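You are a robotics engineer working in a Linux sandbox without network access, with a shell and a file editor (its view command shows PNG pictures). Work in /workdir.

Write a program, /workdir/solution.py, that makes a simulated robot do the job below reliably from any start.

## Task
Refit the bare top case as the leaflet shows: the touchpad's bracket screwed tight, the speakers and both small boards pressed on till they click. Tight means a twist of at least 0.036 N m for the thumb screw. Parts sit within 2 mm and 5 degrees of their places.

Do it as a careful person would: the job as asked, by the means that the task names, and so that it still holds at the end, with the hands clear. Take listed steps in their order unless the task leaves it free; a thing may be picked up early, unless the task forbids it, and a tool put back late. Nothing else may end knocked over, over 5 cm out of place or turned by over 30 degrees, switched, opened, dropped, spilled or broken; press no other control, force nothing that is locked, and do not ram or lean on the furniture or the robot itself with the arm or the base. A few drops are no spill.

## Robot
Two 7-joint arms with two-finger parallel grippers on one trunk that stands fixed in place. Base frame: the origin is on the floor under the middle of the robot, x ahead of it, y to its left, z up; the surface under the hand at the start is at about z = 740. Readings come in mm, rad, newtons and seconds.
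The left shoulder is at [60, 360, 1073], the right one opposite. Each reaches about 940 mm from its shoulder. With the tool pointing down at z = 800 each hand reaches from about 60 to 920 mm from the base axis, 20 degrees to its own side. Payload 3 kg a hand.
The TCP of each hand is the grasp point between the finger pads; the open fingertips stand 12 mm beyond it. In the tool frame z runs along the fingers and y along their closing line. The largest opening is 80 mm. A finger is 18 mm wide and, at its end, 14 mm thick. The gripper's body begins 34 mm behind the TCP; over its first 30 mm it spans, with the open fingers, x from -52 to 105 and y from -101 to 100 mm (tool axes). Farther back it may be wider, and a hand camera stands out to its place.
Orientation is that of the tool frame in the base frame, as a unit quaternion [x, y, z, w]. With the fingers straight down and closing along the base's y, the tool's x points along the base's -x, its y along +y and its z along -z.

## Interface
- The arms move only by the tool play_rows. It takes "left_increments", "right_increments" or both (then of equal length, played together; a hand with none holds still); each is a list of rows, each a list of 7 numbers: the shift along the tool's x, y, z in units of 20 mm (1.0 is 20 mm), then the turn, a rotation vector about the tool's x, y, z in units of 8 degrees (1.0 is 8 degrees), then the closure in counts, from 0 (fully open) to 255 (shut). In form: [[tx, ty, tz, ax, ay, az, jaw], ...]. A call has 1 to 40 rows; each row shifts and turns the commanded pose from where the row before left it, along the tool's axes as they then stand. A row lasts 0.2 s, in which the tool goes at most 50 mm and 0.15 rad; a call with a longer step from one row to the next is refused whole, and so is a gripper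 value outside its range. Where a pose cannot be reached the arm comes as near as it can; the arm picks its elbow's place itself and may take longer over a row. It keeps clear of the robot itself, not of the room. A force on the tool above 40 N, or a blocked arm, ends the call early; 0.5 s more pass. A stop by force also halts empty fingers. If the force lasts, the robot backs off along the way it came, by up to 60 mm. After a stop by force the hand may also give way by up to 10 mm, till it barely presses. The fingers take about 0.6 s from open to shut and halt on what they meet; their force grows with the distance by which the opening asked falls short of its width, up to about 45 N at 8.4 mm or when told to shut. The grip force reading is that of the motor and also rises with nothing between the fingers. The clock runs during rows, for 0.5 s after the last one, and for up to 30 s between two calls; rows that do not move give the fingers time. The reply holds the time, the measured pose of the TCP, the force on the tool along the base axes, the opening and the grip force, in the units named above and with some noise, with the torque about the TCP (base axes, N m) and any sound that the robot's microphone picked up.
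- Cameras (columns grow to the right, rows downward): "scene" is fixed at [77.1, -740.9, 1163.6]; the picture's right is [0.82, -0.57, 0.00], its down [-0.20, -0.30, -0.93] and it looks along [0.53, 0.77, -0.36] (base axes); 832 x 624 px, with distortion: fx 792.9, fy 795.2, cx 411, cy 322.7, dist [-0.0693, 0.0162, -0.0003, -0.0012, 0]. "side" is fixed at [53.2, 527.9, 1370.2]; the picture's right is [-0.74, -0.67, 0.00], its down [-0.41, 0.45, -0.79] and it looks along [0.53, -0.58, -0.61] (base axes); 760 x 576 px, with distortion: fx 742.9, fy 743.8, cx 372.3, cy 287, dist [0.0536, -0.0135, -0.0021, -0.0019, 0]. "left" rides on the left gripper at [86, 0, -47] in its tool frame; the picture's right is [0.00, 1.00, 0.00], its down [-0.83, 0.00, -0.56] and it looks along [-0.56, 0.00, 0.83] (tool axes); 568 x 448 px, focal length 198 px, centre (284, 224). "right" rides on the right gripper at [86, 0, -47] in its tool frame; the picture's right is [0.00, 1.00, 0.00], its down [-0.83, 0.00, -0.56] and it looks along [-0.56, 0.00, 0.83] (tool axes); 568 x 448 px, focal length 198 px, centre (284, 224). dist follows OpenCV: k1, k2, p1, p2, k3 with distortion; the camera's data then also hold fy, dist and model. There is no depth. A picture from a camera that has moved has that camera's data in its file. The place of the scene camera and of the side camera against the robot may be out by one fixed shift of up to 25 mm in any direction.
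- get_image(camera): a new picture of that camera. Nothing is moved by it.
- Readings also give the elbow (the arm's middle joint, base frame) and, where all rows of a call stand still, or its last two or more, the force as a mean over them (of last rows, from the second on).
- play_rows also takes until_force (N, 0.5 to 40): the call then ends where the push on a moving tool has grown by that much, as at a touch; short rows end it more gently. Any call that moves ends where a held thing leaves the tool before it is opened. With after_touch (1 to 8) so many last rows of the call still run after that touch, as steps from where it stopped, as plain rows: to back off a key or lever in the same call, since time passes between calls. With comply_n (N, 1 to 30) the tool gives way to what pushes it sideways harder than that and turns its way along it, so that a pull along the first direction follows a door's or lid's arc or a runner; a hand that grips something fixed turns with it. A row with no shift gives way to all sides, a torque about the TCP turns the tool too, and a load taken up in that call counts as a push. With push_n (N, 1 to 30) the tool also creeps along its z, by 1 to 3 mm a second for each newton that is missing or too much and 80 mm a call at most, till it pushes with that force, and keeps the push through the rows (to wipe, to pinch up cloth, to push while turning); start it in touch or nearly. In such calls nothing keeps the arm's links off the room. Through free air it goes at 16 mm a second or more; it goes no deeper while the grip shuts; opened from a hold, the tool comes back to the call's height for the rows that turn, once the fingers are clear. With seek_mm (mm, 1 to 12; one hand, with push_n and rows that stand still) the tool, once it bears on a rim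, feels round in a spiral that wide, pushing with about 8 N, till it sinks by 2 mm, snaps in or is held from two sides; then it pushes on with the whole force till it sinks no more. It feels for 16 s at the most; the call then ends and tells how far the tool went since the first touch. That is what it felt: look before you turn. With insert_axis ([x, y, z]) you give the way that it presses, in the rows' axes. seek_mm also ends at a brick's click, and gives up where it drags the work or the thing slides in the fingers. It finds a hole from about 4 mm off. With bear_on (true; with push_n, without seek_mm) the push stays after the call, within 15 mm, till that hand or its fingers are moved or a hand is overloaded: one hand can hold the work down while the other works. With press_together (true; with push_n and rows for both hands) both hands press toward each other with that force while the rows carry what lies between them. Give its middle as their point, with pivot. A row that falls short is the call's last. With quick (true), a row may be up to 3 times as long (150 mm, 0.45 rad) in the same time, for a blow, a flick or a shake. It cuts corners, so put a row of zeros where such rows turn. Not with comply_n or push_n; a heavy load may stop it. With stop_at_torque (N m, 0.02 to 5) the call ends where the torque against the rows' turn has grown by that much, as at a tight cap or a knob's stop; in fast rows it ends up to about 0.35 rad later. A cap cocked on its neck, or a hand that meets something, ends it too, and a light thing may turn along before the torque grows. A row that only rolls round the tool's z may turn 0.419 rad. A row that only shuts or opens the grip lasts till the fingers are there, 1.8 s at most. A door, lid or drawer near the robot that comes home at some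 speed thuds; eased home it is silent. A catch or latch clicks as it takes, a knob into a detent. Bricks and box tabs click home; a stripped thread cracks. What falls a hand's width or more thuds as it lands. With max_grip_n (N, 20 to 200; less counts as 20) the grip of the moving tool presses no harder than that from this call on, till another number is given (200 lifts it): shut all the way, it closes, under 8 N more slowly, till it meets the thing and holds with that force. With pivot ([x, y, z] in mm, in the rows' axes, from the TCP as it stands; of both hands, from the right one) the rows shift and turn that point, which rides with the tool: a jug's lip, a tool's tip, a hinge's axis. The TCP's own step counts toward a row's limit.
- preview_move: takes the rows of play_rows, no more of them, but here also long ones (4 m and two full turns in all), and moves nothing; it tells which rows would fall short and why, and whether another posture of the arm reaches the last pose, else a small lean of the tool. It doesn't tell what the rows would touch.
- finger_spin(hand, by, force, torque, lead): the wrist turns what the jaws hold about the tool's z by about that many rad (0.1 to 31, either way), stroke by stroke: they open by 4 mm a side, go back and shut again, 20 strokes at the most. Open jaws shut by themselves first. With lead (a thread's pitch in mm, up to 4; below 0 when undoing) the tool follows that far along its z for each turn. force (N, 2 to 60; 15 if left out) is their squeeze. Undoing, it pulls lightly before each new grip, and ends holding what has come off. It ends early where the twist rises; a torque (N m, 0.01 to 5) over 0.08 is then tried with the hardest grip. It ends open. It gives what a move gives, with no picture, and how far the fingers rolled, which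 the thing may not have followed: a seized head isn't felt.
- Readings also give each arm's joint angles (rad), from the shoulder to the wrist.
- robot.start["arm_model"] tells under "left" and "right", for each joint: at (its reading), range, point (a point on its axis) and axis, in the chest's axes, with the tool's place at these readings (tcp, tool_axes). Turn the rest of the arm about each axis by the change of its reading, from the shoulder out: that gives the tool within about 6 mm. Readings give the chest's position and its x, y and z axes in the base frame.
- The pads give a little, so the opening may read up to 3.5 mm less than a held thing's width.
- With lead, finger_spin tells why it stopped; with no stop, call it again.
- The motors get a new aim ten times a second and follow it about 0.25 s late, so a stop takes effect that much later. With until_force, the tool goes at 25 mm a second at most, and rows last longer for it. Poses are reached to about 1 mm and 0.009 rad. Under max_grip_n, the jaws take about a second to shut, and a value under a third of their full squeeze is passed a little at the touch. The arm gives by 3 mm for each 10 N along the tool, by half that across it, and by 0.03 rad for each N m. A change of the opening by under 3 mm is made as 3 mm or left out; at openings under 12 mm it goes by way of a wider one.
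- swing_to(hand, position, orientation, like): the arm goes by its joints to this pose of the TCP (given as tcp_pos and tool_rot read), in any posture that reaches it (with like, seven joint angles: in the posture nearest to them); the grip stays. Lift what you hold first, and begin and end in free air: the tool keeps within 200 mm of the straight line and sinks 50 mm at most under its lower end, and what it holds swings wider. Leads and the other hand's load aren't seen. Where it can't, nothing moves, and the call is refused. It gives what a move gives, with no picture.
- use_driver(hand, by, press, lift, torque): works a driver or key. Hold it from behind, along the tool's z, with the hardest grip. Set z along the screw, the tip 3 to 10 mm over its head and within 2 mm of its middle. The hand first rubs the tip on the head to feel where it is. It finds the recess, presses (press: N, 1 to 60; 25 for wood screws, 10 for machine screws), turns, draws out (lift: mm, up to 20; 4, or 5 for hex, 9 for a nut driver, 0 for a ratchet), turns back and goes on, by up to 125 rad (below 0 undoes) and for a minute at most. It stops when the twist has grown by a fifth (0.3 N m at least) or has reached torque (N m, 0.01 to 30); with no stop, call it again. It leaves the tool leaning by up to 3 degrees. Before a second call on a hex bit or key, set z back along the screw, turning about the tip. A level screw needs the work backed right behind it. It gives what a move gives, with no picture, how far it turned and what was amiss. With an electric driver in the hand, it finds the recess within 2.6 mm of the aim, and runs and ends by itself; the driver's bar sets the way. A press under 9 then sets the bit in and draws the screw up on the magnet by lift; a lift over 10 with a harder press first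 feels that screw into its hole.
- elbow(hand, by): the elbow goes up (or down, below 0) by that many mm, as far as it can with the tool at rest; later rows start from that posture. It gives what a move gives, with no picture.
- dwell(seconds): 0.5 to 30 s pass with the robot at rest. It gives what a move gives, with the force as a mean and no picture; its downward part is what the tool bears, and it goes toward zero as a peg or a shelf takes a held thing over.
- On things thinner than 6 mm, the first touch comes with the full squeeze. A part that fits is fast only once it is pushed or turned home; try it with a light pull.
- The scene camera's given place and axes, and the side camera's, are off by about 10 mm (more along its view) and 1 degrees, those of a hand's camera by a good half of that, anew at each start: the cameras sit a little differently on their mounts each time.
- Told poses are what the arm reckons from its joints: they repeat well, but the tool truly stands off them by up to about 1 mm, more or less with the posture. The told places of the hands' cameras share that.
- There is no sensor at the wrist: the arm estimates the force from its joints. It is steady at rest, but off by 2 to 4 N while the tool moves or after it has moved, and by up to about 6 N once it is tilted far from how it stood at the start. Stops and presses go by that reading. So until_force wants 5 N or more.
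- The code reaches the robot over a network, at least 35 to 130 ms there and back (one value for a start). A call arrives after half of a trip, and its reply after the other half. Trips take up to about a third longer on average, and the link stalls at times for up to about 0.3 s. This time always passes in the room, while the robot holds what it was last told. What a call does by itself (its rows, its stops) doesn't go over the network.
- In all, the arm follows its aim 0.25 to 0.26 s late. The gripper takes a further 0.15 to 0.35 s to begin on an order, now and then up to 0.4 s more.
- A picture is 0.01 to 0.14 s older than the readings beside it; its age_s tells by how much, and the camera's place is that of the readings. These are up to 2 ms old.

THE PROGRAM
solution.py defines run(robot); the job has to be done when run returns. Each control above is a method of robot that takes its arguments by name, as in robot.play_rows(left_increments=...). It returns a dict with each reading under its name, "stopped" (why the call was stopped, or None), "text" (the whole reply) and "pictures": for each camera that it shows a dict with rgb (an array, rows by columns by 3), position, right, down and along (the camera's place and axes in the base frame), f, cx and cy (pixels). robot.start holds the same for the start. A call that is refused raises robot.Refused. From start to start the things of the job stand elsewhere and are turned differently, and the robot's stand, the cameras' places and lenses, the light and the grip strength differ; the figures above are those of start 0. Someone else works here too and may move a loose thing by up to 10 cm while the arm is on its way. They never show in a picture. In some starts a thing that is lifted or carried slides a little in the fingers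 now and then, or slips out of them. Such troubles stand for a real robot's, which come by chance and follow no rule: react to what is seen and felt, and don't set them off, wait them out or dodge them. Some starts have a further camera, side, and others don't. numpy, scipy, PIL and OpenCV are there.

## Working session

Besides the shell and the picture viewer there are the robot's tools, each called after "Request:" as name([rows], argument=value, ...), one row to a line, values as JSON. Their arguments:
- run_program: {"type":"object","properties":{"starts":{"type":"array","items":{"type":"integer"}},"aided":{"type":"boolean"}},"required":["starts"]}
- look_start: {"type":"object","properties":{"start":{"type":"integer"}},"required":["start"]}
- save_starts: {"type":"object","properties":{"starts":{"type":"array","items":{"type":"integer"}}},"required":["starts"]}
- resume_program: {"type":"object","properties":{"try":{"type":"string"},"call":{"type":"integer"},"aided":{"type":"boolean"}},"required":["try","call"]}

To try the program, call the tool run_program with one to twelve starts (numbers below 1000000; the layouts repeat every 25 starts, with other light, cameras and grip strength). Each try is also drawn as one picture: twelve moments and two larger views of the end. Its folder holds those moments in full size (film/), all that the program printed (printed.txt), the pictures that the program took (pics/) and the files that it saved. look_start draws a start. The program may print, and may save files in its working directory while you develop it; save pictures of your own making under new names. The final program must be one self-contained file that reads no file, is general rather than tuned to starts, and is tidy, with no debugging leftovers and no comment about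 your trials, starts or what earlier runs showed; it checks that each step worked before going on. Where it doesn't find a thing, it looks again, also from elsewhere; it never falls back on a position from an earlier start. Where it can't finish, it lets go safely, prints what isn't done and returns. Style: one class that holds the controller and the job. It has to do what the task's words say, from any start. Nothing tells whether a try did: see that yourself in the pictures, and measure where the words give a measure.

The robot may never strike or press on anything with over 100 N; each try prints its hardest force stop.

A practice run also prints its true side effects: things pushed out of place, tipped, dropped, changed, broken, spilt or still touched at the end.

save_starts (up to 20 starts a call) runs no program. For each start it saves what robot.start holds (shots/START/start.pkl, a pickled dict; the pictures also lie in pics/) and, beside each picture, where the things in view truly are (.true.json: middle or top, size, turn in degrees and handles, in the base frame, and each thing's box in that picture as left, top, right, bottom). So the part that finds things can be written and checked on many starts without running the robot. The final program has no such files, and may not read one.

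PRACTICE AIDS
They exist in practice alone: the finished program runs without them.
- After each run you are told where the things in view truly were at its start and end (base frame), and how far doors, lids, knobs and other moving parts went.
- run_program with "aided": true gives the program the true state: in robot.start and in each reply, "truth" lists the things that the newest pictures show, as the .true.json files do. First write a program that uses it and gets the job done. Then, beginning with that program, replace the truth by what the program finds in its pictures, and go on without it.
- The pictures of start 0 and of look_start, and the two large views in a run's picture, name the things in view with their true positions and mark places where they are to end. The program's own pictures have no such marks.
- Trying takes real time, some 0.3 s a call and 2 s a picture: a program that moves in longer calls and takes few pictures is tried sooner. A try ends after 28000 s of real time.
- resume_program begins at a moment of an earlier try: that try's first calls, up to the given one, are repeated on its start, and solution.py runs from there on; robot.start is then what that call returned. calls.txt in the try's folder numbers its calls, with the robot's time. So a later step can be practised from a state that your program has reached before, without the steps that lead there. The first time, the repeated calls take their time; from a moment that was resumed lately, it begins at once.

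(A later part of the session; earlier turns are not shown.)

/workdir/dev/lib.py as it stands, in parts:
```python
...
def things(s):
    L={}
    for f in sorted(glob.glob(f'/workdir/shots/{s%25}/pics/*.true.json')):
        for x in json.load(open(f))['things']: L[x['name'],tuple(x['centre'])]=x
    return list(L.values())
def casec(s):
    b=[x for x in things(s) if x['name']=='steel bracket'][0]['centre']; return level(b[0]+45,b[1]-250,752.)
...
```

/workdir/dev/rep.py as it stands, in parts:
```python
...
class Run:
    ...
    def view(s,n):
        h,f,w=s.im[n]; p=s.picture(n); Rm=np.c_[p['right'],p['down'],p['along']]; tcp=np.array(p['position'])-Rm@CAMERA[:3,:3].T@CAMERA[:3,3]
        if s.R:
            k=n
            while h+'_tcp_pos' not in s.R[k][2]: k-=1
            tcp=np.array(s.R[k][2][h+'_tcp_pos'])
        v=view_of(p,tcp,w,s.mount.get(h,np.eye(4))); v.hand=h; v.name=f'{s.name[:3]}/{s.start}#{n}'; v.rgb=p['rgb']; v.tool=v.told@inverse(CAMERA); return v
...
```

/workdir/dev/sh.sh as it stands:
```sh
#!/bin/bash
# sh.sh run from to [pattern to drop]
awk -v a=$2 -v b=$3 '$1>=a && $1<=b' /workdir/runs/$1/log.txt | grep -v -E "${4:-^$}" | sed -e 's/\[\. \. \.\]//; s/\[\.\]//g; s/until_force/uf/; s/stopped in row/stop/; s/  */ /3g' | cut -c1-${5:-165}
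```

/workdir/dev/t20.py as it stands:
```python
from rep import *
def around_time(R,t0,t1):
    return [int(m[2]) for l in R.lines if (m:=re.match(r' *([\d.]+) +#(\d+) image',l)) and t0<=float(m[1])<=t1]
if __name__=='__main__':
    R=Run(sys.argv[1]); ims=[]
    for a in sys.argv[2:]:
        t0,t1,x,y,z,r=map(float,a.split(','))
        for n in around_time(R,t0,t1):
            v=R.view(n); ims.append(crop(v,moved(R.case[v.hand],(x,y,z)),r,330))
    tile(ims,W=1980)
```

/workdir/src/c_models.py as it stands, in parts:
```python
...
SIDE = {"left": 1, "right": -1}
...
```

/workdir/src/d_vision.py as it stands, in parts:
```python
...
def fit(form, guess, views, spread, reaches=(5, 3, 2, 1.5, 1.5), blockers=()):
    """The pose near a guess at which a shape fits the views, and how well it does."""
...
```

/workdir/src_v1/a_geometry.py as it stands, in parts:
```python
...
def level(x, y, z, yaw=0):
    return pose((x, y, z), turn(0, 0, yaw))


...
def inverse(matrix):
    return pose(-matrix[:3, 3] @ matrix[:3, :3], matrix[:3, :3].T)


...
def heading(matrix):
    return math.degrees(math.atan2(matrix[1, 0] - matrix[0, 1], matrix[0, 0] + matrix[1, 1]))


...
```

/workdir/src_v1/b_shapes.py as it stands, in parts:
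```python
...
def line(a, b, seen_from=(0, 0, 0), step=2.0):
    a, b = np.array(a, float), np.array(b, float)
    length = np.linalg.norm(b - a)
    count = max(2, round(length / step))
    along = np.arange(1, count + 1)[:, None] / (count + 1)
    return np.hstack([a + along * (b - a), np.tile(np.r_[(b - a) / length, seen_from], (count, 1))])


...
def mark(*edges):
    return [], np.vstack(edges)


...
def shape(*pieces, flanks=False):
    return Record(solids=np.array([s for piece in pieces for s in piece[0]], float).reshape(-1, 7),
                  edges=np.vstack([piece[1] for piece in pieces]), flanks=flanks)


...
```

View /workdir/pics/a.png

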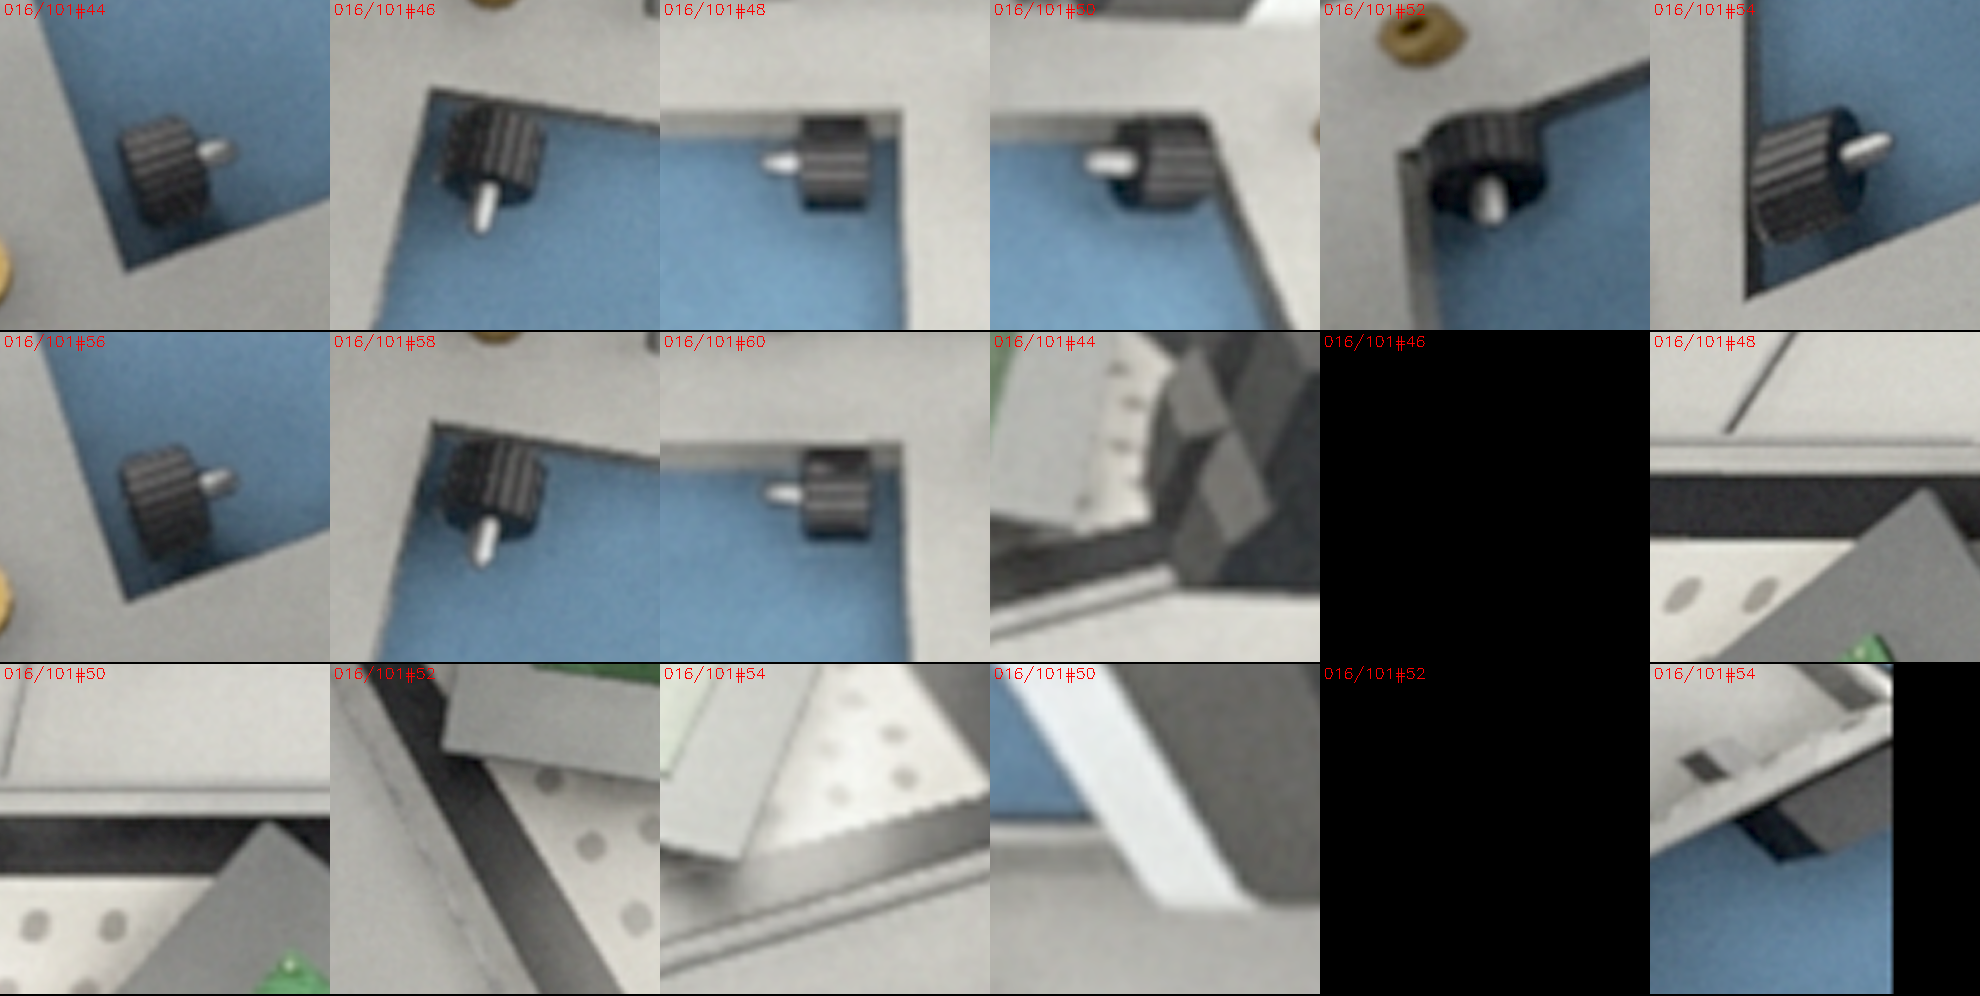

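```bash
cd /workdir; D='#[0-9]+|fit (LEAF|CASE|screw)|settle|come_down|lift|find_part|recognise s|confirm|refit'; echo 104; dev/sh.sh 016_start104 560 720 "$D" 130 | head -40; echo 110; dev/sh.sh 016_start110 330 600 "$D|fit_screw" 130 | head -60
```

```text
104
 565.6   tighten screw<-31.9 -55.1 10.3 y-0.4 t0.1>
 596.1   tighten -> True 
 596.1   head_height right <-32.1 -54.5 10.5 y0.0 t0.0>
 602.2    fit HEAD <-32.2 -54.5 7.5 y0.0 t0.0> [. .] [6] [2 1.50 1.50] -> [<-32.1 -54.7 7.5 y0.0 t0.0> 0.76] 
 602.2    fit HEAD <-32.2 -54.5 8.5 y0.0 t0.0> [. .] [6] [2 1.50 1.50] -> [<-32.1 -54.7 7.6 y0.0 t0.0> 0.76] 
 602.2    fit HEAD <-32.2 -54.5 9.5 y0.0 t0.0> [. .] [6] [2 1.50 1.50] -> [<-32.1 -54.7 7.8 y0.0 t0.0> 0.75] 
 602.2    fit HEAD <-32.1 -54.5 10.5 y0.0 t0.0> [. .] [6] [2 1.50 1.50] -> [<-32.1 -54.8 8.3 y0.0 t0.0> 0.65] 
 602.2    fit HEAD <-32.1 -54.5 11.5 y0.0 t0.0> [. .] [6] [2 1.50 1.50] -> [<-32.1 -54.9 10.2 y-0.0 t0.0> 0.45] 
 602.2   head_height -> 7.49 
 602.2  fasten -> True 
 602.2 persist -> True 
 602.2 persist thumb screw 4 f
 602.2  fasten <-68.2 -54.5 10.5 y0.0 t0.0>
 602.2   make_room screw<98.7 -399.2 -7.3 y-83.5 t89.9> <-68.2 -54.5 10.5 y0.0 t0.0>
 602.2   examine screw<98.7 -399.2 -7.3 y-83.5 t89.9>
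 613.4     fit_screw [ 874.39 -428.87 744.37] [. bracket<-49.9 0.1 3.3 y-0.1 t0.1>] -> [<98.9 -399.7 -6.3 y-83.8 t89.9> 0.24] 
 613.4     screw_spots [4] 2 screw<98.7 -399.2 -7.3 y-83.5 t89.9> -> [[ 931.89 -422.37 746.2 ] [ 829.89 -471.87 746.2 ]] 
 613.4     fit_screw [ 931.89 -422.37 746.2 ] [. bracket<-49.9 0.1 3.3 y-0.1 t0.1>] -> [<158.3 -394.8 -7.1 y-84.4 t89.9> 0.55] 
 613.4     fit_screw [ 829.89 -471.87 746.2 ] [. bracket<-49.9 0.1 3.3 y-0.1 t0.1>] -> [<51.8 -442.2 -7.8 y-178.7 t90.0> 0.25] 
 613.4   examine !! RuntimeError('it is not where it was seen')
 613.4  fasten !! RuntimeError('it is not where it was seen')
 618.0  fasten <-68.2 -54.5 10.5 y0.0 t0.0>
 618.0   examine screw<-98.4 -121.6 2.1 y-0.1 t0.1>
 627.8     fit_screw [ 676.88 -151.58 754.12] [. bracket<-49.9 0.1 3.3 y-0.1 t0.1>] -> [<-97.1 -127.0 0.6 y-0.2 t90.0> 0.26] 
 627.8     screw_spots [4] 2 screw<-98.4 -121.6 2.1 y-0.1 t0.1> -> [[723.88 -26.58 762.54] [746.38 -58.08 762.54]] 
 627.8     fit_screw [723.88 -26.58 762.54] [. bracket<-49.9 0.1 3.3 y-0.1 t0.1>] -> [<-50.4 5.2 12.1 y-0.1 t0.1> 0.34] 
 627.8     fit_screw [746.38 -58.08 762.54] [. bracket<-49.9 0.1 3.3 y-0.1 t0.1>] -> [<-22.7 -24.0 7.4 y0.0 t46.0> 0.37] 
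 627.8   examine !! RuntimeError('it is not where it was seen')
 627.8   examine screw<-5.2 -39.3 6.5 y-0.1 t0.1>
 639.1     fit_screw [769.88 -69.08 758.62] [. bracket<-49.9 0.1 3.3 y-0.1 t0.1>] -> [<-11.4 -38.0 7.0 y-0.3 t46.0> 0.28] 
 639.1     screw_spots [4] 2 screw<-5.2 -39.3 6.5 y-0.1 t0.1> -> [[702.88 18.42 762.54] [705.88 16.92 762.54]] 
 639.1     fit_screw [702.88 18.42 762.54] [. bracket<-49.9 0.1 3.3 y-0.1 t0.1>] -> [<-69.1 51.0 11.3 y-108.1 t45.9> 0.74] 
 639.1     fit_screw [705.88 16.92 762.54] [. bracket<-49.9 0.1 3.3 y-0.1 t0.1>] -> [<-69.2 51.0 9.9 y-106.6 t89.9> 0.69] 
 639.1   examine !! RuntimeError('it is not where it was seen')
 639.1   examine screw<-5.2 -18.3 6.5 y-0.1 t0.1>
 651.7     fit_screw [769.88 -48.08 758.62] [. bracket<-49.9 0.1 3.3 y-0.1 t0.1>] -> [<-11.6 -20.3 7.3 y-0.1 t46.0> 0.31] 
 651.7     screw_spots [4] 2 screw<-5.2 -18.3 6.5 y-0.1 t0.1> -> [[728.38 -22.08 762.54] [738.88 54.42 758.2 ]] 
 651.7     fit_screw [728.38 -22.08 762.54] [. bracket<-49.9 0.1 3.3 y-0.1 t0.1>] -> [<-48.6 13.4 11.2 y11.1 t46.1> 0.25] 
 651.7     fit_screw [738.88 54.42 758.2 ] [. bracket<-49.9 0.1 3.3 y-0.1 t0.1>] -> [<-33.5 89.4 6.0 y-72.1 t45.9> 0.31] 
 651.7   examine !! RuntimeError('it is not where it was seen')
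110
 330.7  fasten <-32.1 54.5 10.5 y0.0 t0.0>
 330.7   make_room screw<-213.2 -195.9 -8.3 y140.1 t90.1> <-32.1 54.5 10.5 y0.0 t0.0>
 330.7   examine screw<-213.2 -195.9 -8.3 y140.1 t90.1>
 339.7    recognise -> <-212.6 -195.7 -8.2 y132.0 t90.0> 
 339.7   set_aside screw<-212.6 -195.7 -8.2 y132.0 t90.0>
 339.7    plan screw<-212.6 -195.7 -8.2 y132.0 t90.0> -> None 
 339.7    plan screw<-212.6 -195.7 -8.2 y132.0 t90.0> [240] [72] -> None 
 339.7    sweep screw<-212.6 -195.7 -8.2 y132.0 t90.0>
 363.8  fasten -> False 
 366.6  fasten <-32.1 54.5 10.5 y0.0 t0.0>
 366.6   make_room screw<-212.6 -183.7 -8.2 y132.0 t90.0> <-32.1 54.5 10.5 y0.0 t0.0>
 366.6   examine screw<-212.6 -183.7 -8.2 y132.0 t90.0>
 375.7     screw_spots [4] 2 screw<-212.6 -183.7 -8.2 y132.0 t90.0> -> [[ 465.46 -114.08 746.34] [568.96 -78.08 754.34]] 
 375.7    recognise -> <-210.7 -184.0 -8.4 y122.0 t90.0> 
 375.7   set_aside screw<-210.7 -184.0 -8.4 y122.0 t90.0>
 375.7    plan screw<-210.7 -184.0 -8.4 y122.0 t90.0> -> None 
 375.7    plan screw<-210.7 -184.0 -8.4 y122.0 t90.0> [240] [72] -> None 
 375.7    sweep screw<-210.7 -184.0 -8.4 y122.0 t90.0>
 404.9  fasten -> False 
 407.7  fasten <-32.1 54.5 10.5 y0.0 t0.0>
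 407.7   make_room screw<-210.7 -196.0 -8.4 y122.0 t90.0> <-32.1 54.5 10.5 y0.0 t0.0>
 407.7   examine screw<-210.7 -196.0 -8.4 y122.0 t90.0>
 416.8     screw_spots [4] 2 screw<-210.7 -196.0 -8.4 y122.0 t90.0> -> [[ 465.82 -123.36 746.34] [569.32 -78.36 754.34]] 
 416.8    recognise -> <-210.4 -193.2 -8.4 y133.7 t90.0> 
 416.8   set_aside screw<-210.4 -193.2 -8.4 y133.7 t90.0>
 416.8    plan screw<-210.4 -193.2 -8.4 y133.7 t90.0> -> None 
 416.8    plan screw<-210.4 -193.2 -8.4 y133.7 t90.0> [240] [72] -> None 
 416.8    sweep screw<-210.4 -193.2 -8.4 y133.7 t90.0>
 443.6  fasten -> False 
 446.4  fasten <-32.1 54.5 10.5 y0.0 t0.0>
 446.4   make_room screw<-210.4 -205.2 -8.4 y133.7 t90.0> <-32.1 54.5 10.5 y0.0 t0.0>
 446.4   examine screw<-210.4 -205.2 -8.4 y133.7 t90.0>
 455.4     screw_spots [4] 2 screw<-210.4 -205.2 -8.4 y133.7 t90.0> -> [[ 466.13 -131.03 746.34] [ 587.63 -149.03 754.34]] 
 455.4    recognise -> <-210.5 -201.8 -8.3 y133.6 t90.0> 
 455.4   set_aside screw<-210.5 -201.8 -8.3 y133.6 t90.0>
 455.4    plan screw<-210.5 -201.8 -8.3 y133.6 t90.0> -> None 
 455.4    plan screw<-210.5 -201.8 -8.3 y133.6 t90.0> [240] [72] -> None 
 455.4    sweep screw<-210.5 -201.8 -8.3 y133.6 t90.0>
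 484.4  fasten -> False 
 487.4  fasten <-32.1 54.5 10.5 y0.0 t0.0>
 487.4   make_room screw<-210.5 -213.8 -8.3 y133.6 t90.0> <-32.1 54.5 10.5 y0.0 t0.0>
 487.4   examine screw<-210.5 -213.8 -8.3 y133.6 t90.0>
 496.4     screw_spots [4] 2 screw<-210.5 -213.8 -8.3 y133.6 t90.0> -> [[ 466.04 -141.21 746.34] [568.04 -84.21 754.34]] 
 496.4    recognise -> <-210.5 -211.5 -8.4 y130.9 t90.0> 
 496.4   set_aside screw<-210.5 -211.5 -8.4 y130.9 t90.0>
 496.4    plan screw<-210.5 -211.5 -8.4 y130.9 t90.0> -> None 
 496.4    plan screw<-210.5 -211.5 -8.4 y130.9 t90.0> [240] [72] -> None 
 496.4    sweep screw<-210.5 -211.5 -8.4 y130.9 t90.0>
 525.2  fasten -> False 
 528.2  fasten <-32.1 54.5 10.5 y0.0 t0.0>
 528.2   make_room screw<-210.5 -223.5 -8.4 y130.9 t90.0> <-32.1 54.5 10.5 y0.0 t0.0>
 528.2   examine screw<-210.5 -223.5 -8.4 y130.9 t90.0>
 537.0    recognise -> <-210.5 -218.7 -8.3 y119.8 t90.0> 
 537.0   set_aside screw<-210.5 -218.7 -8.3 y119.8 t90.0>
 537.0    plan screw<-210.5 -218.7 -8.3 y119.8 t90.0> -> None 
 537.0    plan screw<-210.5 -218.7 -8.3 y119.8 t90.0> [240] [72] -> None 
 537.0    sweep screw<-210.5 -218.7 -8.3 y119.8 t90.0>
 559.4  fasten -> False 
 562.4  fasten <-32.1 54.5 10.5 y0.0 t0.0>
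 562.4   make_room screw<-210.5 -230.7 -8.3 y119.8 t90.0> <-32.1 54.5 10.5 y0.0 t0.0>
```

```bash
cd /workdir; D='fit (LEAF|CASE|screw)|settle|find_part|recognise s|confirm|refit|fit_screw|image'; echo 110; dev/sh.sh 016_start110 285 331 "$D|#[0-9]+" 130 | tail -22; echo 118; dev/sh.sh 016_start118 555 610 "$D" 150 | head -36; echo 122;  grep -E "LEAFLET|recognise ->|plan touch" runs/016_start122/log.txt | sed 's/<[^>]*> \[10\] \[6\] \[5\]//' | cut -c1-130 | head -18
```

```text
110
 286.7  fasten <-32.1 54.5 10.5 y0.0 t0.0>
 286.7   make_room screw<-225.7 -180.4 -8.3 y152.9 t90.1> <-32.1 54.5 10.5 y0.0 t0.0>
 286.7   examine screw<-225.7 -180.4 -8.3 y152.9 t90.1>
 295.3     screw_spots [4] 2 screw<-225.7 -180.4 -8.3 y152.9 t90.1> -> [[ 462.84 -137.75 746.34] [563.34 -76.25 754.34]] 
 295.3    recognise -> <-213.0 -207.7 -8.4 y144.9 t90.1> 
 305.9     screw_spots [4] 2 screw<-213.0 -207.7 -8.4 y144.9 t90.1> -> [[ 559.5 -243.1 754.34] [570. -73.6 754.34]] 
 305.9    recognise -> <-213.2 -207.9 -8.3 y140.1 t90.1> 
 305.9   set_aside screw<-213.2 -207.9 -8.3 y140.1 t90.1>
 305.9    plan screw<-213.2 -207.9 -8.3 y140.1 t90.1> -> None 
 305.9    plan screw<-213.2 -207.9 -8.3 y140.1 t90.1> [240] [72] -> None 
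 305.9    sweep screw<-213.2 -207.9 -8.3 y140.1 t90.1>
 319.0     come_down right <-218.2 -230.4 2.9 y45.8 t179.9>
 327.9  fasten -> False 
 330.7  fasten <-32.1 54.5 10.5 y0.0 t0.0>
 330.7   make_room screw<-213.2 -195.9 -8.3 y140.1 t90.1> <-32.1 54.5 10.5 y0.0 t0.0>
 330.7   examine screw<-213.2 -195.9 -8.3 y140.1 t90.1>
118
 555.4    #261 l 18 <-110.6 38.6 50.9 y-160.0 t0.3> w 79.8 F [0.2, -1.5, -0.9] 
 559.6    fit HEAD <-68.1 54.5 7.5 y0.0 t0.0> [. .] [6] [2 1.50 1.50] -> [<-67.8 54.6 7.2 y0.0 t0.0> 0.73] 
 559.6    fit HEAD <-68.1 54.5 8.5 y0.0 t0.0> [. .] [6] [2 1.50 1.50] -> [<-67.8 54.6 7.4 y0.0 t0.0> 0.73] 
 559.6    fit HEAD <-68.1 54.5 9.5 y0.0 t0.0> [. .] [6] [2 1.50 1.50] -> [<-67.8 54.6 7.5 y0.0 t0.0> 0.70] 
 559.6    fit HEAD <-68.1 54.5 10.5 y0.0 t0.0> [. .] [6] [2 1.50 1.50] -> [<-67.8 54.6 8.5 y0.0 t0.0> 0.56] 
 559.6    fit HEAD <-68.2 54.5 11.5 y0.0 t0.0> [. .] [6] [2 1.50 1.50] -> [<-67.7 54.6 10.8 y0.0 t0.0> 0.42] 
 559.6   head_height -> 7.23 
 559.6  fasten -> True 
 559.6 persist -> True 
 559.6 persist thumb screw 3 f
 559.6  fasten <-32.1 -54.5 10.5 y0.0 t0.0>
 559.6   make_room screw<144.3 -265.3 -6.2 y-35.1 t46.0> <-32.1 -54.5 10.5 y0.0 t0.0>
 559.6   examine screw<144.3 -265.3 -6.2 y-35.1 t46.0>
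 559.6    #263 l 20 <-223.6 410.6 227.4 y-19.9 t0.3> w 79.8 F [1.0, -0.9, -0.7] 
 564.4    #264 r 13 <186.8 -280.4 35.4 y-19.8 t0.3> w 80.1 F [0.8, -0.7, 0.8] 
 567.7    #266 r 12 <143.9 -266.1 33.6 y59.8 t0.3> w 80.1 F [1.1, 0.1, 0.8] 
 570.8    #268 r 15 <101.4 -250.0 33.5 y160.0 t0.3> w 80.1 F [0.6, -0.6, 0.5] 
 574.5     screw_spots [4] 2 screw<144.3 -265.3 -6.2 y-35.1 t46.0> -> [[ 766.16 -245.63 746.19] [ 761.66 -122.63 746.19]] 
 574.5    recognise -> <144.3 -265.2 -6.4 y-35.7 t46.0> 
 574.5   set_aside screw<144.3 -265.2 -6.4 y-35.7 t46.0>
 574.5    plan screw<144.3 -265.2 -6.4 y-35.7 t46.0> [46] [72] -> None 
 574.5    plan screw<144.3 -265.2 -6.4 y-35.7 t46.0> [552] [72] -> plan(right c4.2 w9.6 <-175.0 -30.0 1.9 y60.0 t46.0>) 
 574.5    pick screw<144.3 -265.2 -6.4 y-35.7 t46.0> plan(right c4.2 w9.6 <-175.0 -30.0 1.9 y60.0 t46.0>)
 574.5     #270 r 27 <143.5 -265.3 27.4 y-5.2 t0.6> w 15.7 F [-0.6, -0.5, 0.1] 
 582.6     come_down right <144.3 -265.0 2.2 y116.9 t178.8>
 582.6       #272 r 3 <143.8 -265.3 12.5 y-4.6 t1.3> w 15.7 F [0.7, -0.6, 0.9] 
 583.9       #273 r 1 <143.7 -265.0 12.4 y-4.6 t1.3> w 15.7 F [0.8, -0.6, 0.9] 
 584.7       #274 r 1 <144.6 -264.6 12.1 y-4.6 t1.3> w 15.7 F [1.5, 0.0, 0.3] 
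 585.5      #275 r 5 <144.3 -264.7 8.2 y-4.6 t1.3> w 15.7 F [1.0, -1.1, 0.8] uf=6 stop 5 (right hand): FORCE
 587.0      #276 r 2 <144.3 -264.6 8.2 y-4.6 t1.3> w 15.7 F [0.6, -1.5, 0.8] uf=6 stop 2 (right hand): FORCE
 588.2     come_down !! RuntimeError('the fingers have met something')
 588.2    pick !! RuntimeError('the fingers have met something')
 588.2   set_aside !! RuntimeError('the fingers have met something')
 588.2  fasten !! RuntimeError('the fingers have met something')
 588.2  #277 r 3 <144.4 -264.6 8.1 y-4.6 t1.3> w 22.8 F [0.9, -1.5, 0.9] 
 589.5  #278 r 4 <144.5 -264.8 33.4 y-4.6 t1.3> w 22.8 F [0.7, -0.7, 0.1] 
122
  34.1    fit LEAFLET  -> [<175.0 60.1 -8.4 y-1.1 t0.1> 0.85] 
  34.1    fit LEAFLET  -> [<163.6 18.6 -11.4 y-9.3 t0.1> 0.28] 
  34.1    fit LEAFLET  -> [<161.1 -2.7 -11.5 y-9.2 t0.1> 0.29] 
  34.1    fit LEAFLET  -> [<165.9 50.0 -11.5 y-8.9 t0.1> 0.30] 
  34.1    fit LEAFLET  -> [<160.7 -175.5 -9.7 y-8.0 t0.1> 0.33] 
  34.1    fit LEAFLET  -> [<154.3 63.8 -10.9 y7.1 t0.1> 0.27] 
  34.1    fit LEAFLET  -> [<164.1 -163.2 -11.3 y-8.8 t0.1> 0.33] 
  34.1    fit LEAFLET  -> [<160.6 -141.6 -10.2 y-7.7 t0.1> 0.29] 
  72.8   recognise -> <-144.5 -147.9 3.2 y-0.1 t0.1> 
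  81.6   recognise -> <-177.7 -342.9 3.6 y-0.1 t0.1> 
  91.8   recognise -> <-146.4 -34.9 3.4 y-0.1 t0.1> 
 101.3   recognise -> <-33.1 -167.1 -0.7 y30.4 t179.9> 
 136.9     fit LEAFLET  -> [<174.2 60.7 -7.7 y-1.1 t0.1> 0.86] 
 136.9     fit LEAFLET  -> [<157.6 95.5 -12.5 y9.2 t0.1> 0.24] 
 136.9     fit LEAFLET  -> [<161.0 -53.9 -11.1 y-8.5 t0.1> 0.21] 
 136.9     fit LEAFLET  -> [<156.0 140.2 -12.1 y9.6 t0.1> 0.26] 
 136.9     fit LEAFLET  -> [<163.7 1.4 -10.7 y-8.5 t0.1> 0.21] 
 136.9     fit LEAFLET  -> [<153.7 -172.6 -10.7 y-8.1 t0.1> 0.24] 
```

```bash
cd /workdir/dev; grep -E "find_part touch|persist|plan |!!" ../runs/016_start122/log.txt | sed 's/\[10\].*->/->/' | cut -c1-150 | head -14; python t20.py 016_start118 564,583,144,-265,-5,30; cp ../pics/a.png ../pics/b.png; grep -E "power" ../runs/016_start119/log.txt | cut -c1-150 | sed -n '2,14p'; dev=1; ./sh.sh 016_start119 850 885 'fit_|find_part' | grep -A26 "pick power" | head -40
```

```text
   0.0 persist finding the case f
  34.1   find_part touchpad -> [<100.4 17.1 7.8 y-52.1 t0.1> 0.40] (5s)
 101.3 persist -> True 
 101.3 persist touchpad f
 136.9    find_part touchpad -> [<98.7 17.6 2.9 y-50.0 t11.0> 0.63] (5s)
 136.9   plan touchpad<98.7 17.6 2.9 y-50.0 t11.0> [36] [[<-50.1 -0.0 -3.8 y0.0 t0.0> 0]] -> None 
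 181.0   plan touchpad<99.1 17.1 2.2 y-50.3 t10.9> [36] [[<-50.1 -0.0 -3.8 y0.0 t0.0> 0]] -> None 
 181.0    plan touchpad<99.1 17.1 2.2 y-50.3 t10.9> [36] [24] -> None 
 181.0   set_aside !! RuntimeError('no grip reaches the part')
 181.0  install !! RuntimeError('no grip reaches the part')
 181.0   plan touchpad<99.1 17.1 2.2 y-50.3 t10.9> [36] [[<-50.1 -0.0 -3.8 y0.0 t0.0> 0]] -> None 
 190.5   plan touchpad<99.4 17.1 2.2 y-50.3 t11.0> [36] [[<-50.1 -0.0 -3.8 y0.0 t0.0> 0]] -> None 
 190.5    plan touchpad<99.4 17.1 2.2 y-50.3 t11.0> [36] [24] -> None 
 190.5   set_aside !! RuntimeError('no grip reaches the part')
 900.1 persist power button board f
 900.1  install power <-31.1 105.0 2.0 y0.0 t0.0>
 900.1   make_room power<-9.1 -215.0 3.7 y0.6 t0.0> <-31.1 105.0 2.0 y0.0 t0.0>
 900.1   plan power<-9.1 -215.0 3.7 y0.6 t0.0> [18] [[<-31.1 105.0 2.0 y0.0 t0.0> 0]] -> plan(left c16.7 w12 <-31.1 105.0 2.0 y0.0 t0.0>) 
 900.1   examine power<-9.1 -215.0 3.7 y0.6 t0.0> left
 905.6    recognise power<-9.1 -215.0 3.7 y0.6 t0.0>
 905.6     fit_part power <-9.1 -215.0 3.7 y0.6 t0.0> [. .] [10] -> [<-8.8 -214.8 3.5 y0.7 t0.1> 0.81] 
 905.6   plan power<-8.8 -214.8 3.5 y0.7 t0.1> [18] [[<-31.1 105.0 2.0 y0.0 t0.0> 0]] -> plan(left c15.8 w12 <-31.1 105.0 2.0 y0.0 t0.0>) 
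 905.6   pick power<-8.8 -214.8 3.5 y0.7 t0.1> plan(left c15.8 w12 <-31.1 105.0 2.0 y0.0 t0.0>)
 907.7    confirm power<-8.8 -214.8 3.5 y0.7 t0.1> .
 907.7     fit power <-8.8 -214.8 3.5 y0.7 t0.1> [. . .] [6] [4] [10] -> [<-8.8 -214.8 3.5 y0.7 t0.2> 0.81] 
 907.7     fit power <-8.8 -214.8 3.5 y0.7 t0.2> [.] [6] [1.50 1.50] [10] -> [<-8.8 -214.8 3.5 y0.7 t0.2> 0.00] 
 907.7  install power <-31.1 105.0 2.0 y0.0 t0.0>
```

View /workdir/pics/b.png

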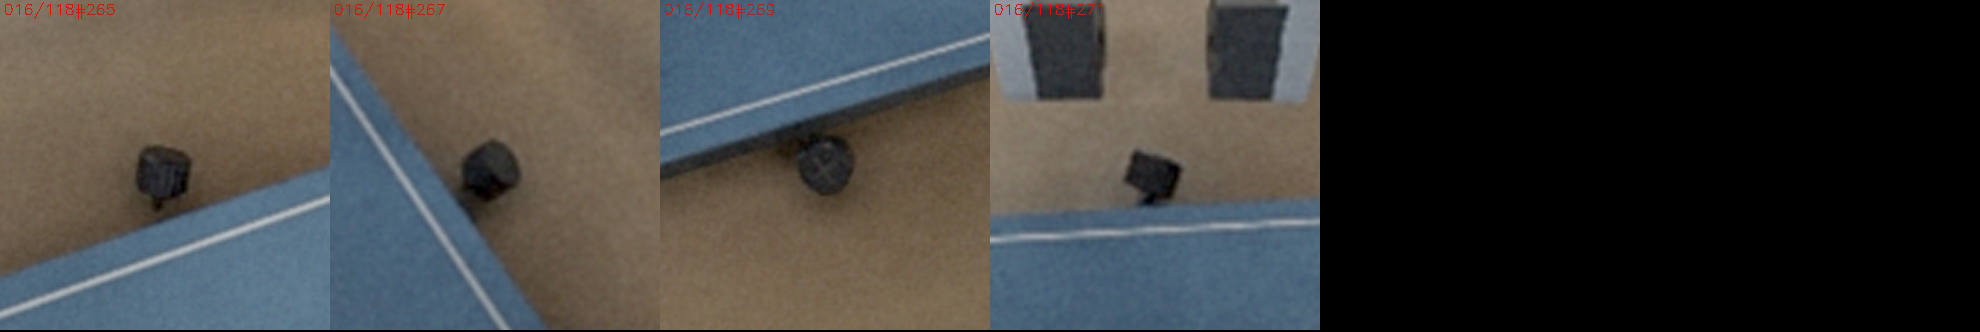

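```bash
cd /workdir/dev; python - <<'E'
from rep import *
for s in (0,3,18): print([x for x in things(s) if 'job board' in x['name'] or 'bare top' in x['name']],casec(s)[:3,3])
for run in ('016_start118','016_start110','016_start104','016_start108'):
    R=Run(run)
    for h in SIDE:
        V=[R.view(n) for n in R.im if R.im[n][0]==h and n>2][:40]; C=R.case[h]; o=[]
        for nm,a,b,guess in (('far',(0,-380),(0,380),(134,0)),('near',(0,-380),(0,380),(-204,0)),('left',(-195,0),(125,0),(0,390)),('right',(-195,0),(125,0),(0,-390))):
            form=shape(mark(line((*a,0),(*b,0),step=5))); sp=np.array([4,.01,1,.01,.01,.3]) if a[0]==0 else np.array([.01,4,1,.01,.01,.3])
            f,sup=fit(form,C@level(*guess,-4),V,sp,(5,4,3,2,1.5)); f=inverse(C)@f; o.append(f'{nm} {f[0,3]:.1f} {f[1,3]:.1f} {f[2,3]:.1f} y{heading(f):.2f} s{sup:.2f}')
        print(run,h,'yaw %.2f'%heading(C),o)
E
```

```text
[{'name': 'bare top case', 'centre': [575.0, -30.0, 754.0], 'size': [287.0, 187.0, 13.0], 'yaw': -90.0, 'tilt': 0, 'foot_top_z': [748.0, 761.0], 'box': [235, 222, 487, 385]}, {'name': 'blue job board', 'centre': [540.0, -30.0, 766.0], 'size': [780.0, 340.0, 53.0], 'yaw': -90.0, 'tilt': 0, 'foot_top_z': [740.0, 793.0], 'box': [34, 160, 640, 583]}] [575. -30. 752.]
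[{'name': 'blue job board', 'centre': [590.0, 20.0, 766.0], 'size': [780.0, 340.0, 53.0], 'yaw': -90.0, 'tilt': 0, 'foot_top_z': [740.0, 793.0], 'box': [158, 177, 494, 561]}, {'name': 'bare top case', 'centre': [625.0, 20.0, 754.0], 'size': [287.0, 187.0, 13.0], 'yaw': -90.0, 'tilt': 0, 'foot_top_z': [748.0, 761.0], 'box': [254, 252, 411, 392]}] [625.  20. 752.]
[{'name': 'blue job board', 'centre': [590.0, 20.0, 766.0], 'size': [780.0, 340.0, 53.0], 'yaw': -90.0, 'tilt': 0, 'foot_top_z': [740.0, 793.0], 'box': [137, 158, 530, 582]}, {'name': 'bare top case', 'centre': [625.0, 20.0, 754.0], 'size': [287.0, 187.0, 13.0], 'yaw': -90.0, 'tilt': 0, 'foot_top_z': [748.0, 761.0], 'box': [262, 228, 442, 379]}] [625.  20. 752.]
016_start118 left yaw -0.08 ['far 135.3 -0.0 -6.2 y0.04 s0.63', 'near -204.7 0.0 -5.8 y0.06 s0.70', 'left 0.0 389.2 -4.5 y0.05 s0.90', 'right 0.0 -386.3 -4.5 y-0.17 s0.86']
016_start118 right yaw 0.00 ['far 133.7 -0.0 -4.9 y0.02 s0.77', 'near -205.3 0.0 -7.8 y0.02 s0.60', 'left 0.0 390.0 -4.0 y0.00 s0.00', 'right 0.0 -389.2 -5.5 y0.05 s0.75']
016_start110 left yaw -0.06 ['far 135.1 -0.0 -7.0 y-0.02 s0.54', 'near -204.5 -0.0 -6.3 y0.03 s0.53', 'left 0.0 389.8 -6.3 y-0.04 s0.80', 'right 0.0 -383.5 -3.4 y-0.16 s0.94']
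016_start110 right yaw 0.04 ['far 132.1 -0.0 -6.8 y0.15 s0.65', 'near -204.7 -0.0 -5.4 y0.01 s0.82', 'left 0.0 390.0 -4.0 y0.00 s0.00', 'right 0.0 -389.2 -5.1 y-0.08 s0.65']
016_start104 left yaw -0.06 ['far 134.7 -0.0 -6.4 y-0.00 s0.59', 'near -204.3 -0.0 -7.2 y-0.00 s0.54', 'left -0.0 388.9 -4.4 y-0.04 s0.71', 'right 0.0 -390.0 -4.0 y0.00 s0.00']
016_start104 right yaw 0.10 ['far 132.0 -0.0 -5.6 y0.54 s0.49', 'near -204.5 0.0 -5.8 y0.08 s0.63', 'left 0.0 388.2 -4.6 y0.00 s0.81', 'right 0.0 -389.9 -5.0 y0.05 s0.78']
016_start108 left yaw 0.01 ['far 134.8 0.0 -5.3 y0.03 s0.66', 'near -204.2 0.0 -5.5 y0.08 s0.76', 'left 0.0 389.6 -5.4 y0.13 s0.91', 'right -0.0 -387.4 -4.5 y0.00 s0.96']
016_start108 right yaw 0.04 ['far 129.1 -0.0 -3.5 y0.02 s0.65', 'near -204.3 0.0 -5.5 y-0.03 s0.68', 'left 0.0 390.0 -5.0 y0.12 s0.84', 'right -0.0 -389.3 -5.6 y0.03 s0.77']
```

```bash
cd /workdir; D='fit (LEAF|CASE|screw|HEAD|brack)|settle|find_part|recognise s|confirm|refit|fit_screw|image|make_room|come_down|lift|screw_spots'; grep -E '!!' runs/016_start115/log.txt | grep -E "fasten|install" | cut -c1-100; dev/sh.sh 016_start115 560 800 "$D|#[0-9]+ . [0-9]+ <[^>]*> w [0-9.]+ F \[[^]]*\] *(until_force=[0-9]+|max_grip_n=20)? *$" 190 | head -90
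```

```text
 275.8  install !! RuntimeError('it has slipped out of the fingers')
 517.9  fasten !! RuntimeError('it has slipped out of the fingers')
 526.6  fasten !! RuntimeError('it is not where it was seen')
 616.5  fasten !! Refused('row 1 steps farther than a row can; nothing moved')
 628.1  fasten !! RuntimeError('it is not where it was seen')
 861.0  fasten !! RuntimeError('the fingers have missed it')
 895.2  fasten !! RuntimeError('it has slipped out of the fingers')
1002.9  fasten !! RuntimeError('the screw has left its hole')
1047.5  fasten !! RuntimeError('the fingers have met something')
1071.5  fasten !! RuntimeError('it is not where it was seen')
 561.3     release 
 565.4  fasten -> False 
 565.4  fasten <-68.2 54.5 10.5 y0.0 t0.0>
 565.4   examine screw<-174.6 -119.2 3.0 y89.9 t0.5>
 575.3    recognise -> <-174.6 -119.3 3.2 y0.0 t0.0> 
 575.3   plan screw<-174.6 -119.3 3.2 y0.0 t0.0> [24] [[<-68.1 54.5 10.5 y0.0 t0.0> 0]] -> plan(left c3.6 w9.6 <-68.1 54.5 10.5 y0.0 t0.0>) 
 575.3   pick screw<-174.6 -119.3 3.2 y0.0 t0.0> plan(left c3.6 w9.6 <-68.1 54.5 10.5 y0.0 t0.0>)
 598.2   line_up <-68.2 54.5 10.5 y0.0 t0.0>
 607.5   run_down 
 613.1    #315 l 10 <-68.2 53.5 17.4 y-12.5 t0.1> w 8.8 F [-0.7, -2.3, 1.8] stop 9 (left hand): the held thing left the tool; the commanded pose is now the measured one
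 616.5    #316 play_rows REFUSED row 1 steps farther than a row can; nothing moved
 616.5   run_down !! Refused('row 1 steps farther than a row can; nothing moved')
 616.5  fasten !! Refused('row 1 steps farther than a row can; nothing moved')
 619.6  fasten <-68.2 54.5 10.5 y0.0 t0.0>
 619.6   examine screw<-67.6 54.3 9.9 y-0.1 t0.3>
 628.1   examine !! RuntimeError('it is not where it was seen')
 628.1  fasten !! RuntimeError('it is not where it was seen')
 628.1  fasten <-68.2 54.5 10.5 y0.0 t0.0>
 628.1   survey 
 663.5    find_leaflet [10]
 663.5   examine screw<-21.0 -343.0 2.1 y-0.1 t0.0>
 694.9    recognise -> <-20.5 -344.0 0.7 y168.4 t90.0> 
 694.9   examine screw<-75.9 54.6 9.8 y-0.1 t0.0>
 709.2   examine !! RuntimeError('it is not where it was seen')
 709.2   examine screw<180.3 -137.7 -5.8 y-0.1 t0.0>
 718.0   examine !! RuntimeError('it is not where it was seen')
 718.0   examine screw<-104.3 123.6 1.9 y-0.1 t0.0>
 733.8   examine !! RuntimeError('it is not where it was seen')
 733.8   examine screw<-247.1 -95.2 -6.2 y-0.1 t0.0>
 746.1   examine !! RuntimeError('it is not where it was seen')
 746.1   examine screw<-103.2 -125.4 2.0 y-0.1 t0.0>
 756.4   examine !! RuntimeError('it is not where it was seen')
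 756.4   examine screw<-56.5 8.1 9.9 y-0.1 t0.0>
 766.7    recognise -> <-103.6 -127.4 0.9 y144.0 t46.0> 
 777.8   examine !! RuntimeError('it is not where it was seen')
 777.8   examine screw<-244.2 -137.2 -6.1 y-0.1 t0.0>
 788.7   examine !! RuntimeError('it is not where it was seen')
 788.7   examine screw<-42.7 204.6 1.9 y-0.1 t0.0>
```

```bash
cd /workdir; dev/sh.sh 016_start115 500 527 'settle|image|confirm' 170 | tail -22; dev/sh.sh 016_start115 598 629 'settle|image|confirm' 170; grep -E "fit CASE" runs/016_start115/log.txt | awk '$1>590' | sed 's/fit CASE.*->//' | cut -c1-70; grep -E "calibrate|refit_case" -A1 runs/016_start115/log.txt | grep -o "fit CASE <[^>]*>" | uniq | tail -8
```

```text
 513.7     #256 l 2 <-171.6 -172.0 38.5 y-89.8 t0.2> w 9.0 F [0.0, -2.4, 0.9] 
 514.9   line_up <-68.2 54.5 10.5 y0.0 t0.0>
 514.9    #257 l 14 <-76.3 36.0 44.9 y-6.8 t0.4> w 0.0 F [-0.2, -2.8, 0.8] stop 12 (left hand): the held thing left the tool; the commanded pose is now the measured one
 517.9   line_up !! RuntimeError('it has slipped out of the fingers')
 517.9  fasten !! RuntimeError('it has slipped out of the fingers')
 517.9  fasten <-68.2 54.5 10.5 y0.0 t0.0>
 517.9   make_room screw<-76.5 35.9 -0.1 y-6.7 t0.0> <-68.2 54.5 10.5 y0.0 t0.0>
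 517.9   examine screw<-76.5 35.9 -0.1 y-6.7 t0.0>
 517.9    #258 l 4 <-33.9 20.3 40.4 y-20.1 t0.1> w 79.6 F [1.6, -2.6, 2.2] 
 519.4    #260 l 18 <-111.0 6.4 40.1 y-140.2 t0.2> w 79.6 F [2.0, -0.9, 1.8] 
 523.8    #262 l 10 <-84.8 80.2 40.2 y-79.9 t0.2> w 79.6 F [-2.2, -0.6, 1.0] 
 526.6    recognise screw<-76.5 35.9 -0.1 y-6.7 t0.0>
 526.6     fit_screw [648.04 155.77 752.16] [. bracket<-50.2 0.5 2.8 y0.2 t0.1>] -> [<-75.5 29.9 9.4 y-178.8 t90.0> 0.13] 
 526.6     screw_spots [4] 2 screw<-76.5 35.9 -0.1 y-6.7 t0.0> -> [[717.54 75.27 758.66] [626.04 243.27 754.16]] 
 526.6     fit_screw [717.54 75.27 758.66] [. bracket<-50.2 0.5 2.8 y0.2 t0.1>] -> [<-9.0 -40.0 5.7 y-88.0 t90.0> 0.36] 
 526.6     fit_screw [626.04 243.27 754.16] [. bracket<-50.2 0.5 2.8 y0.2 t0.1>] -> [<-97.3 129.7 0.8 y0.6 t90.0> 0.30] 
 526.6   examine !! RuntimeError('it is not where it was seen')
 526.6  fasten !! RuntimeError('it is not where it was seen')
 526.6  fasten <-68.2 54.5 10.5 y0.0 t0.0>
 526.6   make_room screw<-100.3 -380.8 3.6 y0.0 t0.0> <-68.2 54.5 10.5 y0.0 t0.0>
 526.6   examine screw<-100.3 -380.8 3.6 y0.0 t0.0>
 526.6    #264 l 11 <-324.6 309.5 228.0 y-20.1 t0.1> w 79.6 F [3.5, -1.3, 0.5] 
 598.2   line_up <-68.2 54.5 10.5 y0.0 t0.0>
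 598.2    #305 l 12 <-67.8 55.0 44.5 y-0.5 t0.4> w 8.7 F [0.2, -2.0, 1.4] 
 601.3    refit_grip .
 601.3     fit screw <-68.3 54.9 34.2 y-0.4 t0.4> [0.3 0.1 0.8 0.2 0.2 0.2] [4] -> [<-68.2 54.9 34.8 y-0.4 t0.4> 0.73] 
 601.3    refit_case 
 601.3     fit CASE <724.6 119.8 752.2 y-0.0 t0.0> [6] [5] [9] -> [<0.0 0.2 -0.0 y0.1 t0.0> 0.83] 
 601.3    #307 l 4 <-67.3 54.5 24.1 y0.1 t0.3> w 8.7 F [-2.5, -1.4, -0.2] 
 602.8    refit_grip .
 602.8     fit screw <-67.8 54.5 14.4 y0.0 t0.2> [0.3 0.1 0.8 0.2 0.2 0.2] [4] -> [<-67.8 54.5 14.2 y0.0 t0.2> 0.55] 
 602.8    refit_case 
 602.8     fit CASE <724.6 120.0 752.1 y0.1 t0.0> [6] [5] [9] -> [<-0.4 -0.2 0.2 y-0.0 t0.0> 0.94] 
 602.8     #309 l 1 <-67.4 53.9 23.9 y0.0 t0.3> w 8.7 F [-1.9, -1.2, 0.0] 
 603.8     #310 l 1 <-67.7 54.9 26.0 y0.0 t0.3> w 8.7 F [-0.6, -2.4, 1.3] 
 604.7     #311 l 1 <-67.6 54.9 25.9 y0.0 t0.3> w 8.7 F [-0.4, -2.5, 1.2] 
 605.5   #312 l 7 <-67.2 54.4 19.8 y0.0 t0.2> w 8.5 F [-0.4, 0.4, 5.6] uf=6 
 607.5   run_down 
 607.5    #313 l 2 <-67.4 54.3 19.6 y-45.0 t0.3> w 8.5 F [1.1, 0.2, 5.7] 
 608.6    #314 l 10 <-68.3 54.6 16.7 y-45.2 t0.3> w 8.5 F [-0.5, -1.4, 1.7] 
 613.1    #315 l 10 <-68.2 53.5 17.4 y-12.5 t0.1> w 8.8 F [-0.7, -2.3, 1.8] stop 9 (left hand): the held thing left the tool; the commanded pose is now the measured one
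 616.5    #316 play_rows REFUSED row 1 steps farther than a row can; nothing moved
 616.5   run_down !! Refused('row 1 steps farther than a row can; nothing moved')
 616.5  fasten !! Refused('row 1 steps farther than a row can; nothing moved')
 616.5  #317 l 3 <-68.2 53.5 17.4 y-12.4 t0.1> w 15.8 F [-0.6, -1.7, 1.5] 
 618.2  #318 l 4 <-68.0 53.7 42.4 y-12.4 t0.1> w 15.8 F [0.7, -0.8, 1.7] 
 619.6  fasten <-68.2 54.5 10.5 y0.0 t0.0>
 619.6   make_room screw<-67.6 54.3 9.9 y-0.1 t0.3> <-68.2 54.5 10.5 y0.0 t0.0>
 619.6   examine screw<-67.6 54.3 9.9 y-0.1 t0.3>
 619.6    #319 l 3 <-25.7 39.5 49.8 y-19.8 t0.3> w 79.6 F [0.0, -0.4, 1.3] 
 621.0    #321 l 18 <-102.6 25.6 49.6 y-139.9 t0.3> w 79.6 F [0.7, -1.1, 3.6] 
 625.4    #323 l 10 <-75.6 98.7 49.7 y-79.9 t0.2> w 79.6 F [1.1, -0.8, 0.4] 
 628.1    recognise screw<-67.6 54.3 9.9 y-0.1 t0.3>
 628.1     fit_screw [656.48 174.06 762.31] [. bracket<-50.2 0.5 2.8 y0.2 t0.1>] -> [<-74.7 54.9 9.7 y-0.1 t0.0> 0.53] 
 628.1     screw_spots [4] 2 screw<-67.6 54.3 9.9 y-0.1 t0.3> -> [[710.98 78.56 758.84] [710.98 83.06 758.84]] 
 628.1     fit_screw [710.98 78.56 758.84] [. bracket<-50.2 0.5 2.8 y0.2 t0.1>] -> [<-13.5 -35.5 6.5 y-82.9 t90.0> 0.37] 
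 628.1     fit_screw [710.98 83.06 758.84] [. bracket<-50.2 0.5 2.8 y0.2 t0.1>] -> [<-13.5 -30.7 6.5 y-82.9 t90.0> 0.36] 
 628.1   examine !! RuntimeError('it is not where it was seen')
 628.1  fasten !! RuntimeError('it is not where it was seen')
 628.1  fasten <-68.2 54.5 10.5 y0.0 t0.0>
 628.1   survey 
 628.1    #325 l 9 <9.4 339.6 120.1 y-29.9 t15.1> w 79.6 F [1.1, 0.1, 2.3] 
 601.3      [<0.0 0.2 -0.0 y0.1 t0.0> 0.83] 
 602.8      [<-0.4 -0.2 0.2 y-0.0 t0.0> 0.94] 
 992.0      [<1.7 -1.2 -0.9 y0.2 t0.0> 0.60] 
 993.6      [<0.3 -0.1 0.3 y0.1 t0.0> 0.58] 
fit CASE <725.1 120.0 752.1 y-0.0 t0.1>
fit CASE <725.2 120.3 752.0 y0.0 t0.1>
fit CASE <725.4 120.4 752.1 y-0.1 t0.0>
fit CASE <724.8 120.3 752.2 y0.0 t0.0>
fit CASE <724.6 119.8 752.2 y-0.0 t0.0>
fit CASE <724.6 120.0 752.1 y0.1 t0.0>
fit CASE <724.2 119.8 752.3 y0.1 t0.0>
fit CASE <725.9 118.6 751.4 y0.3 t0.0>
```

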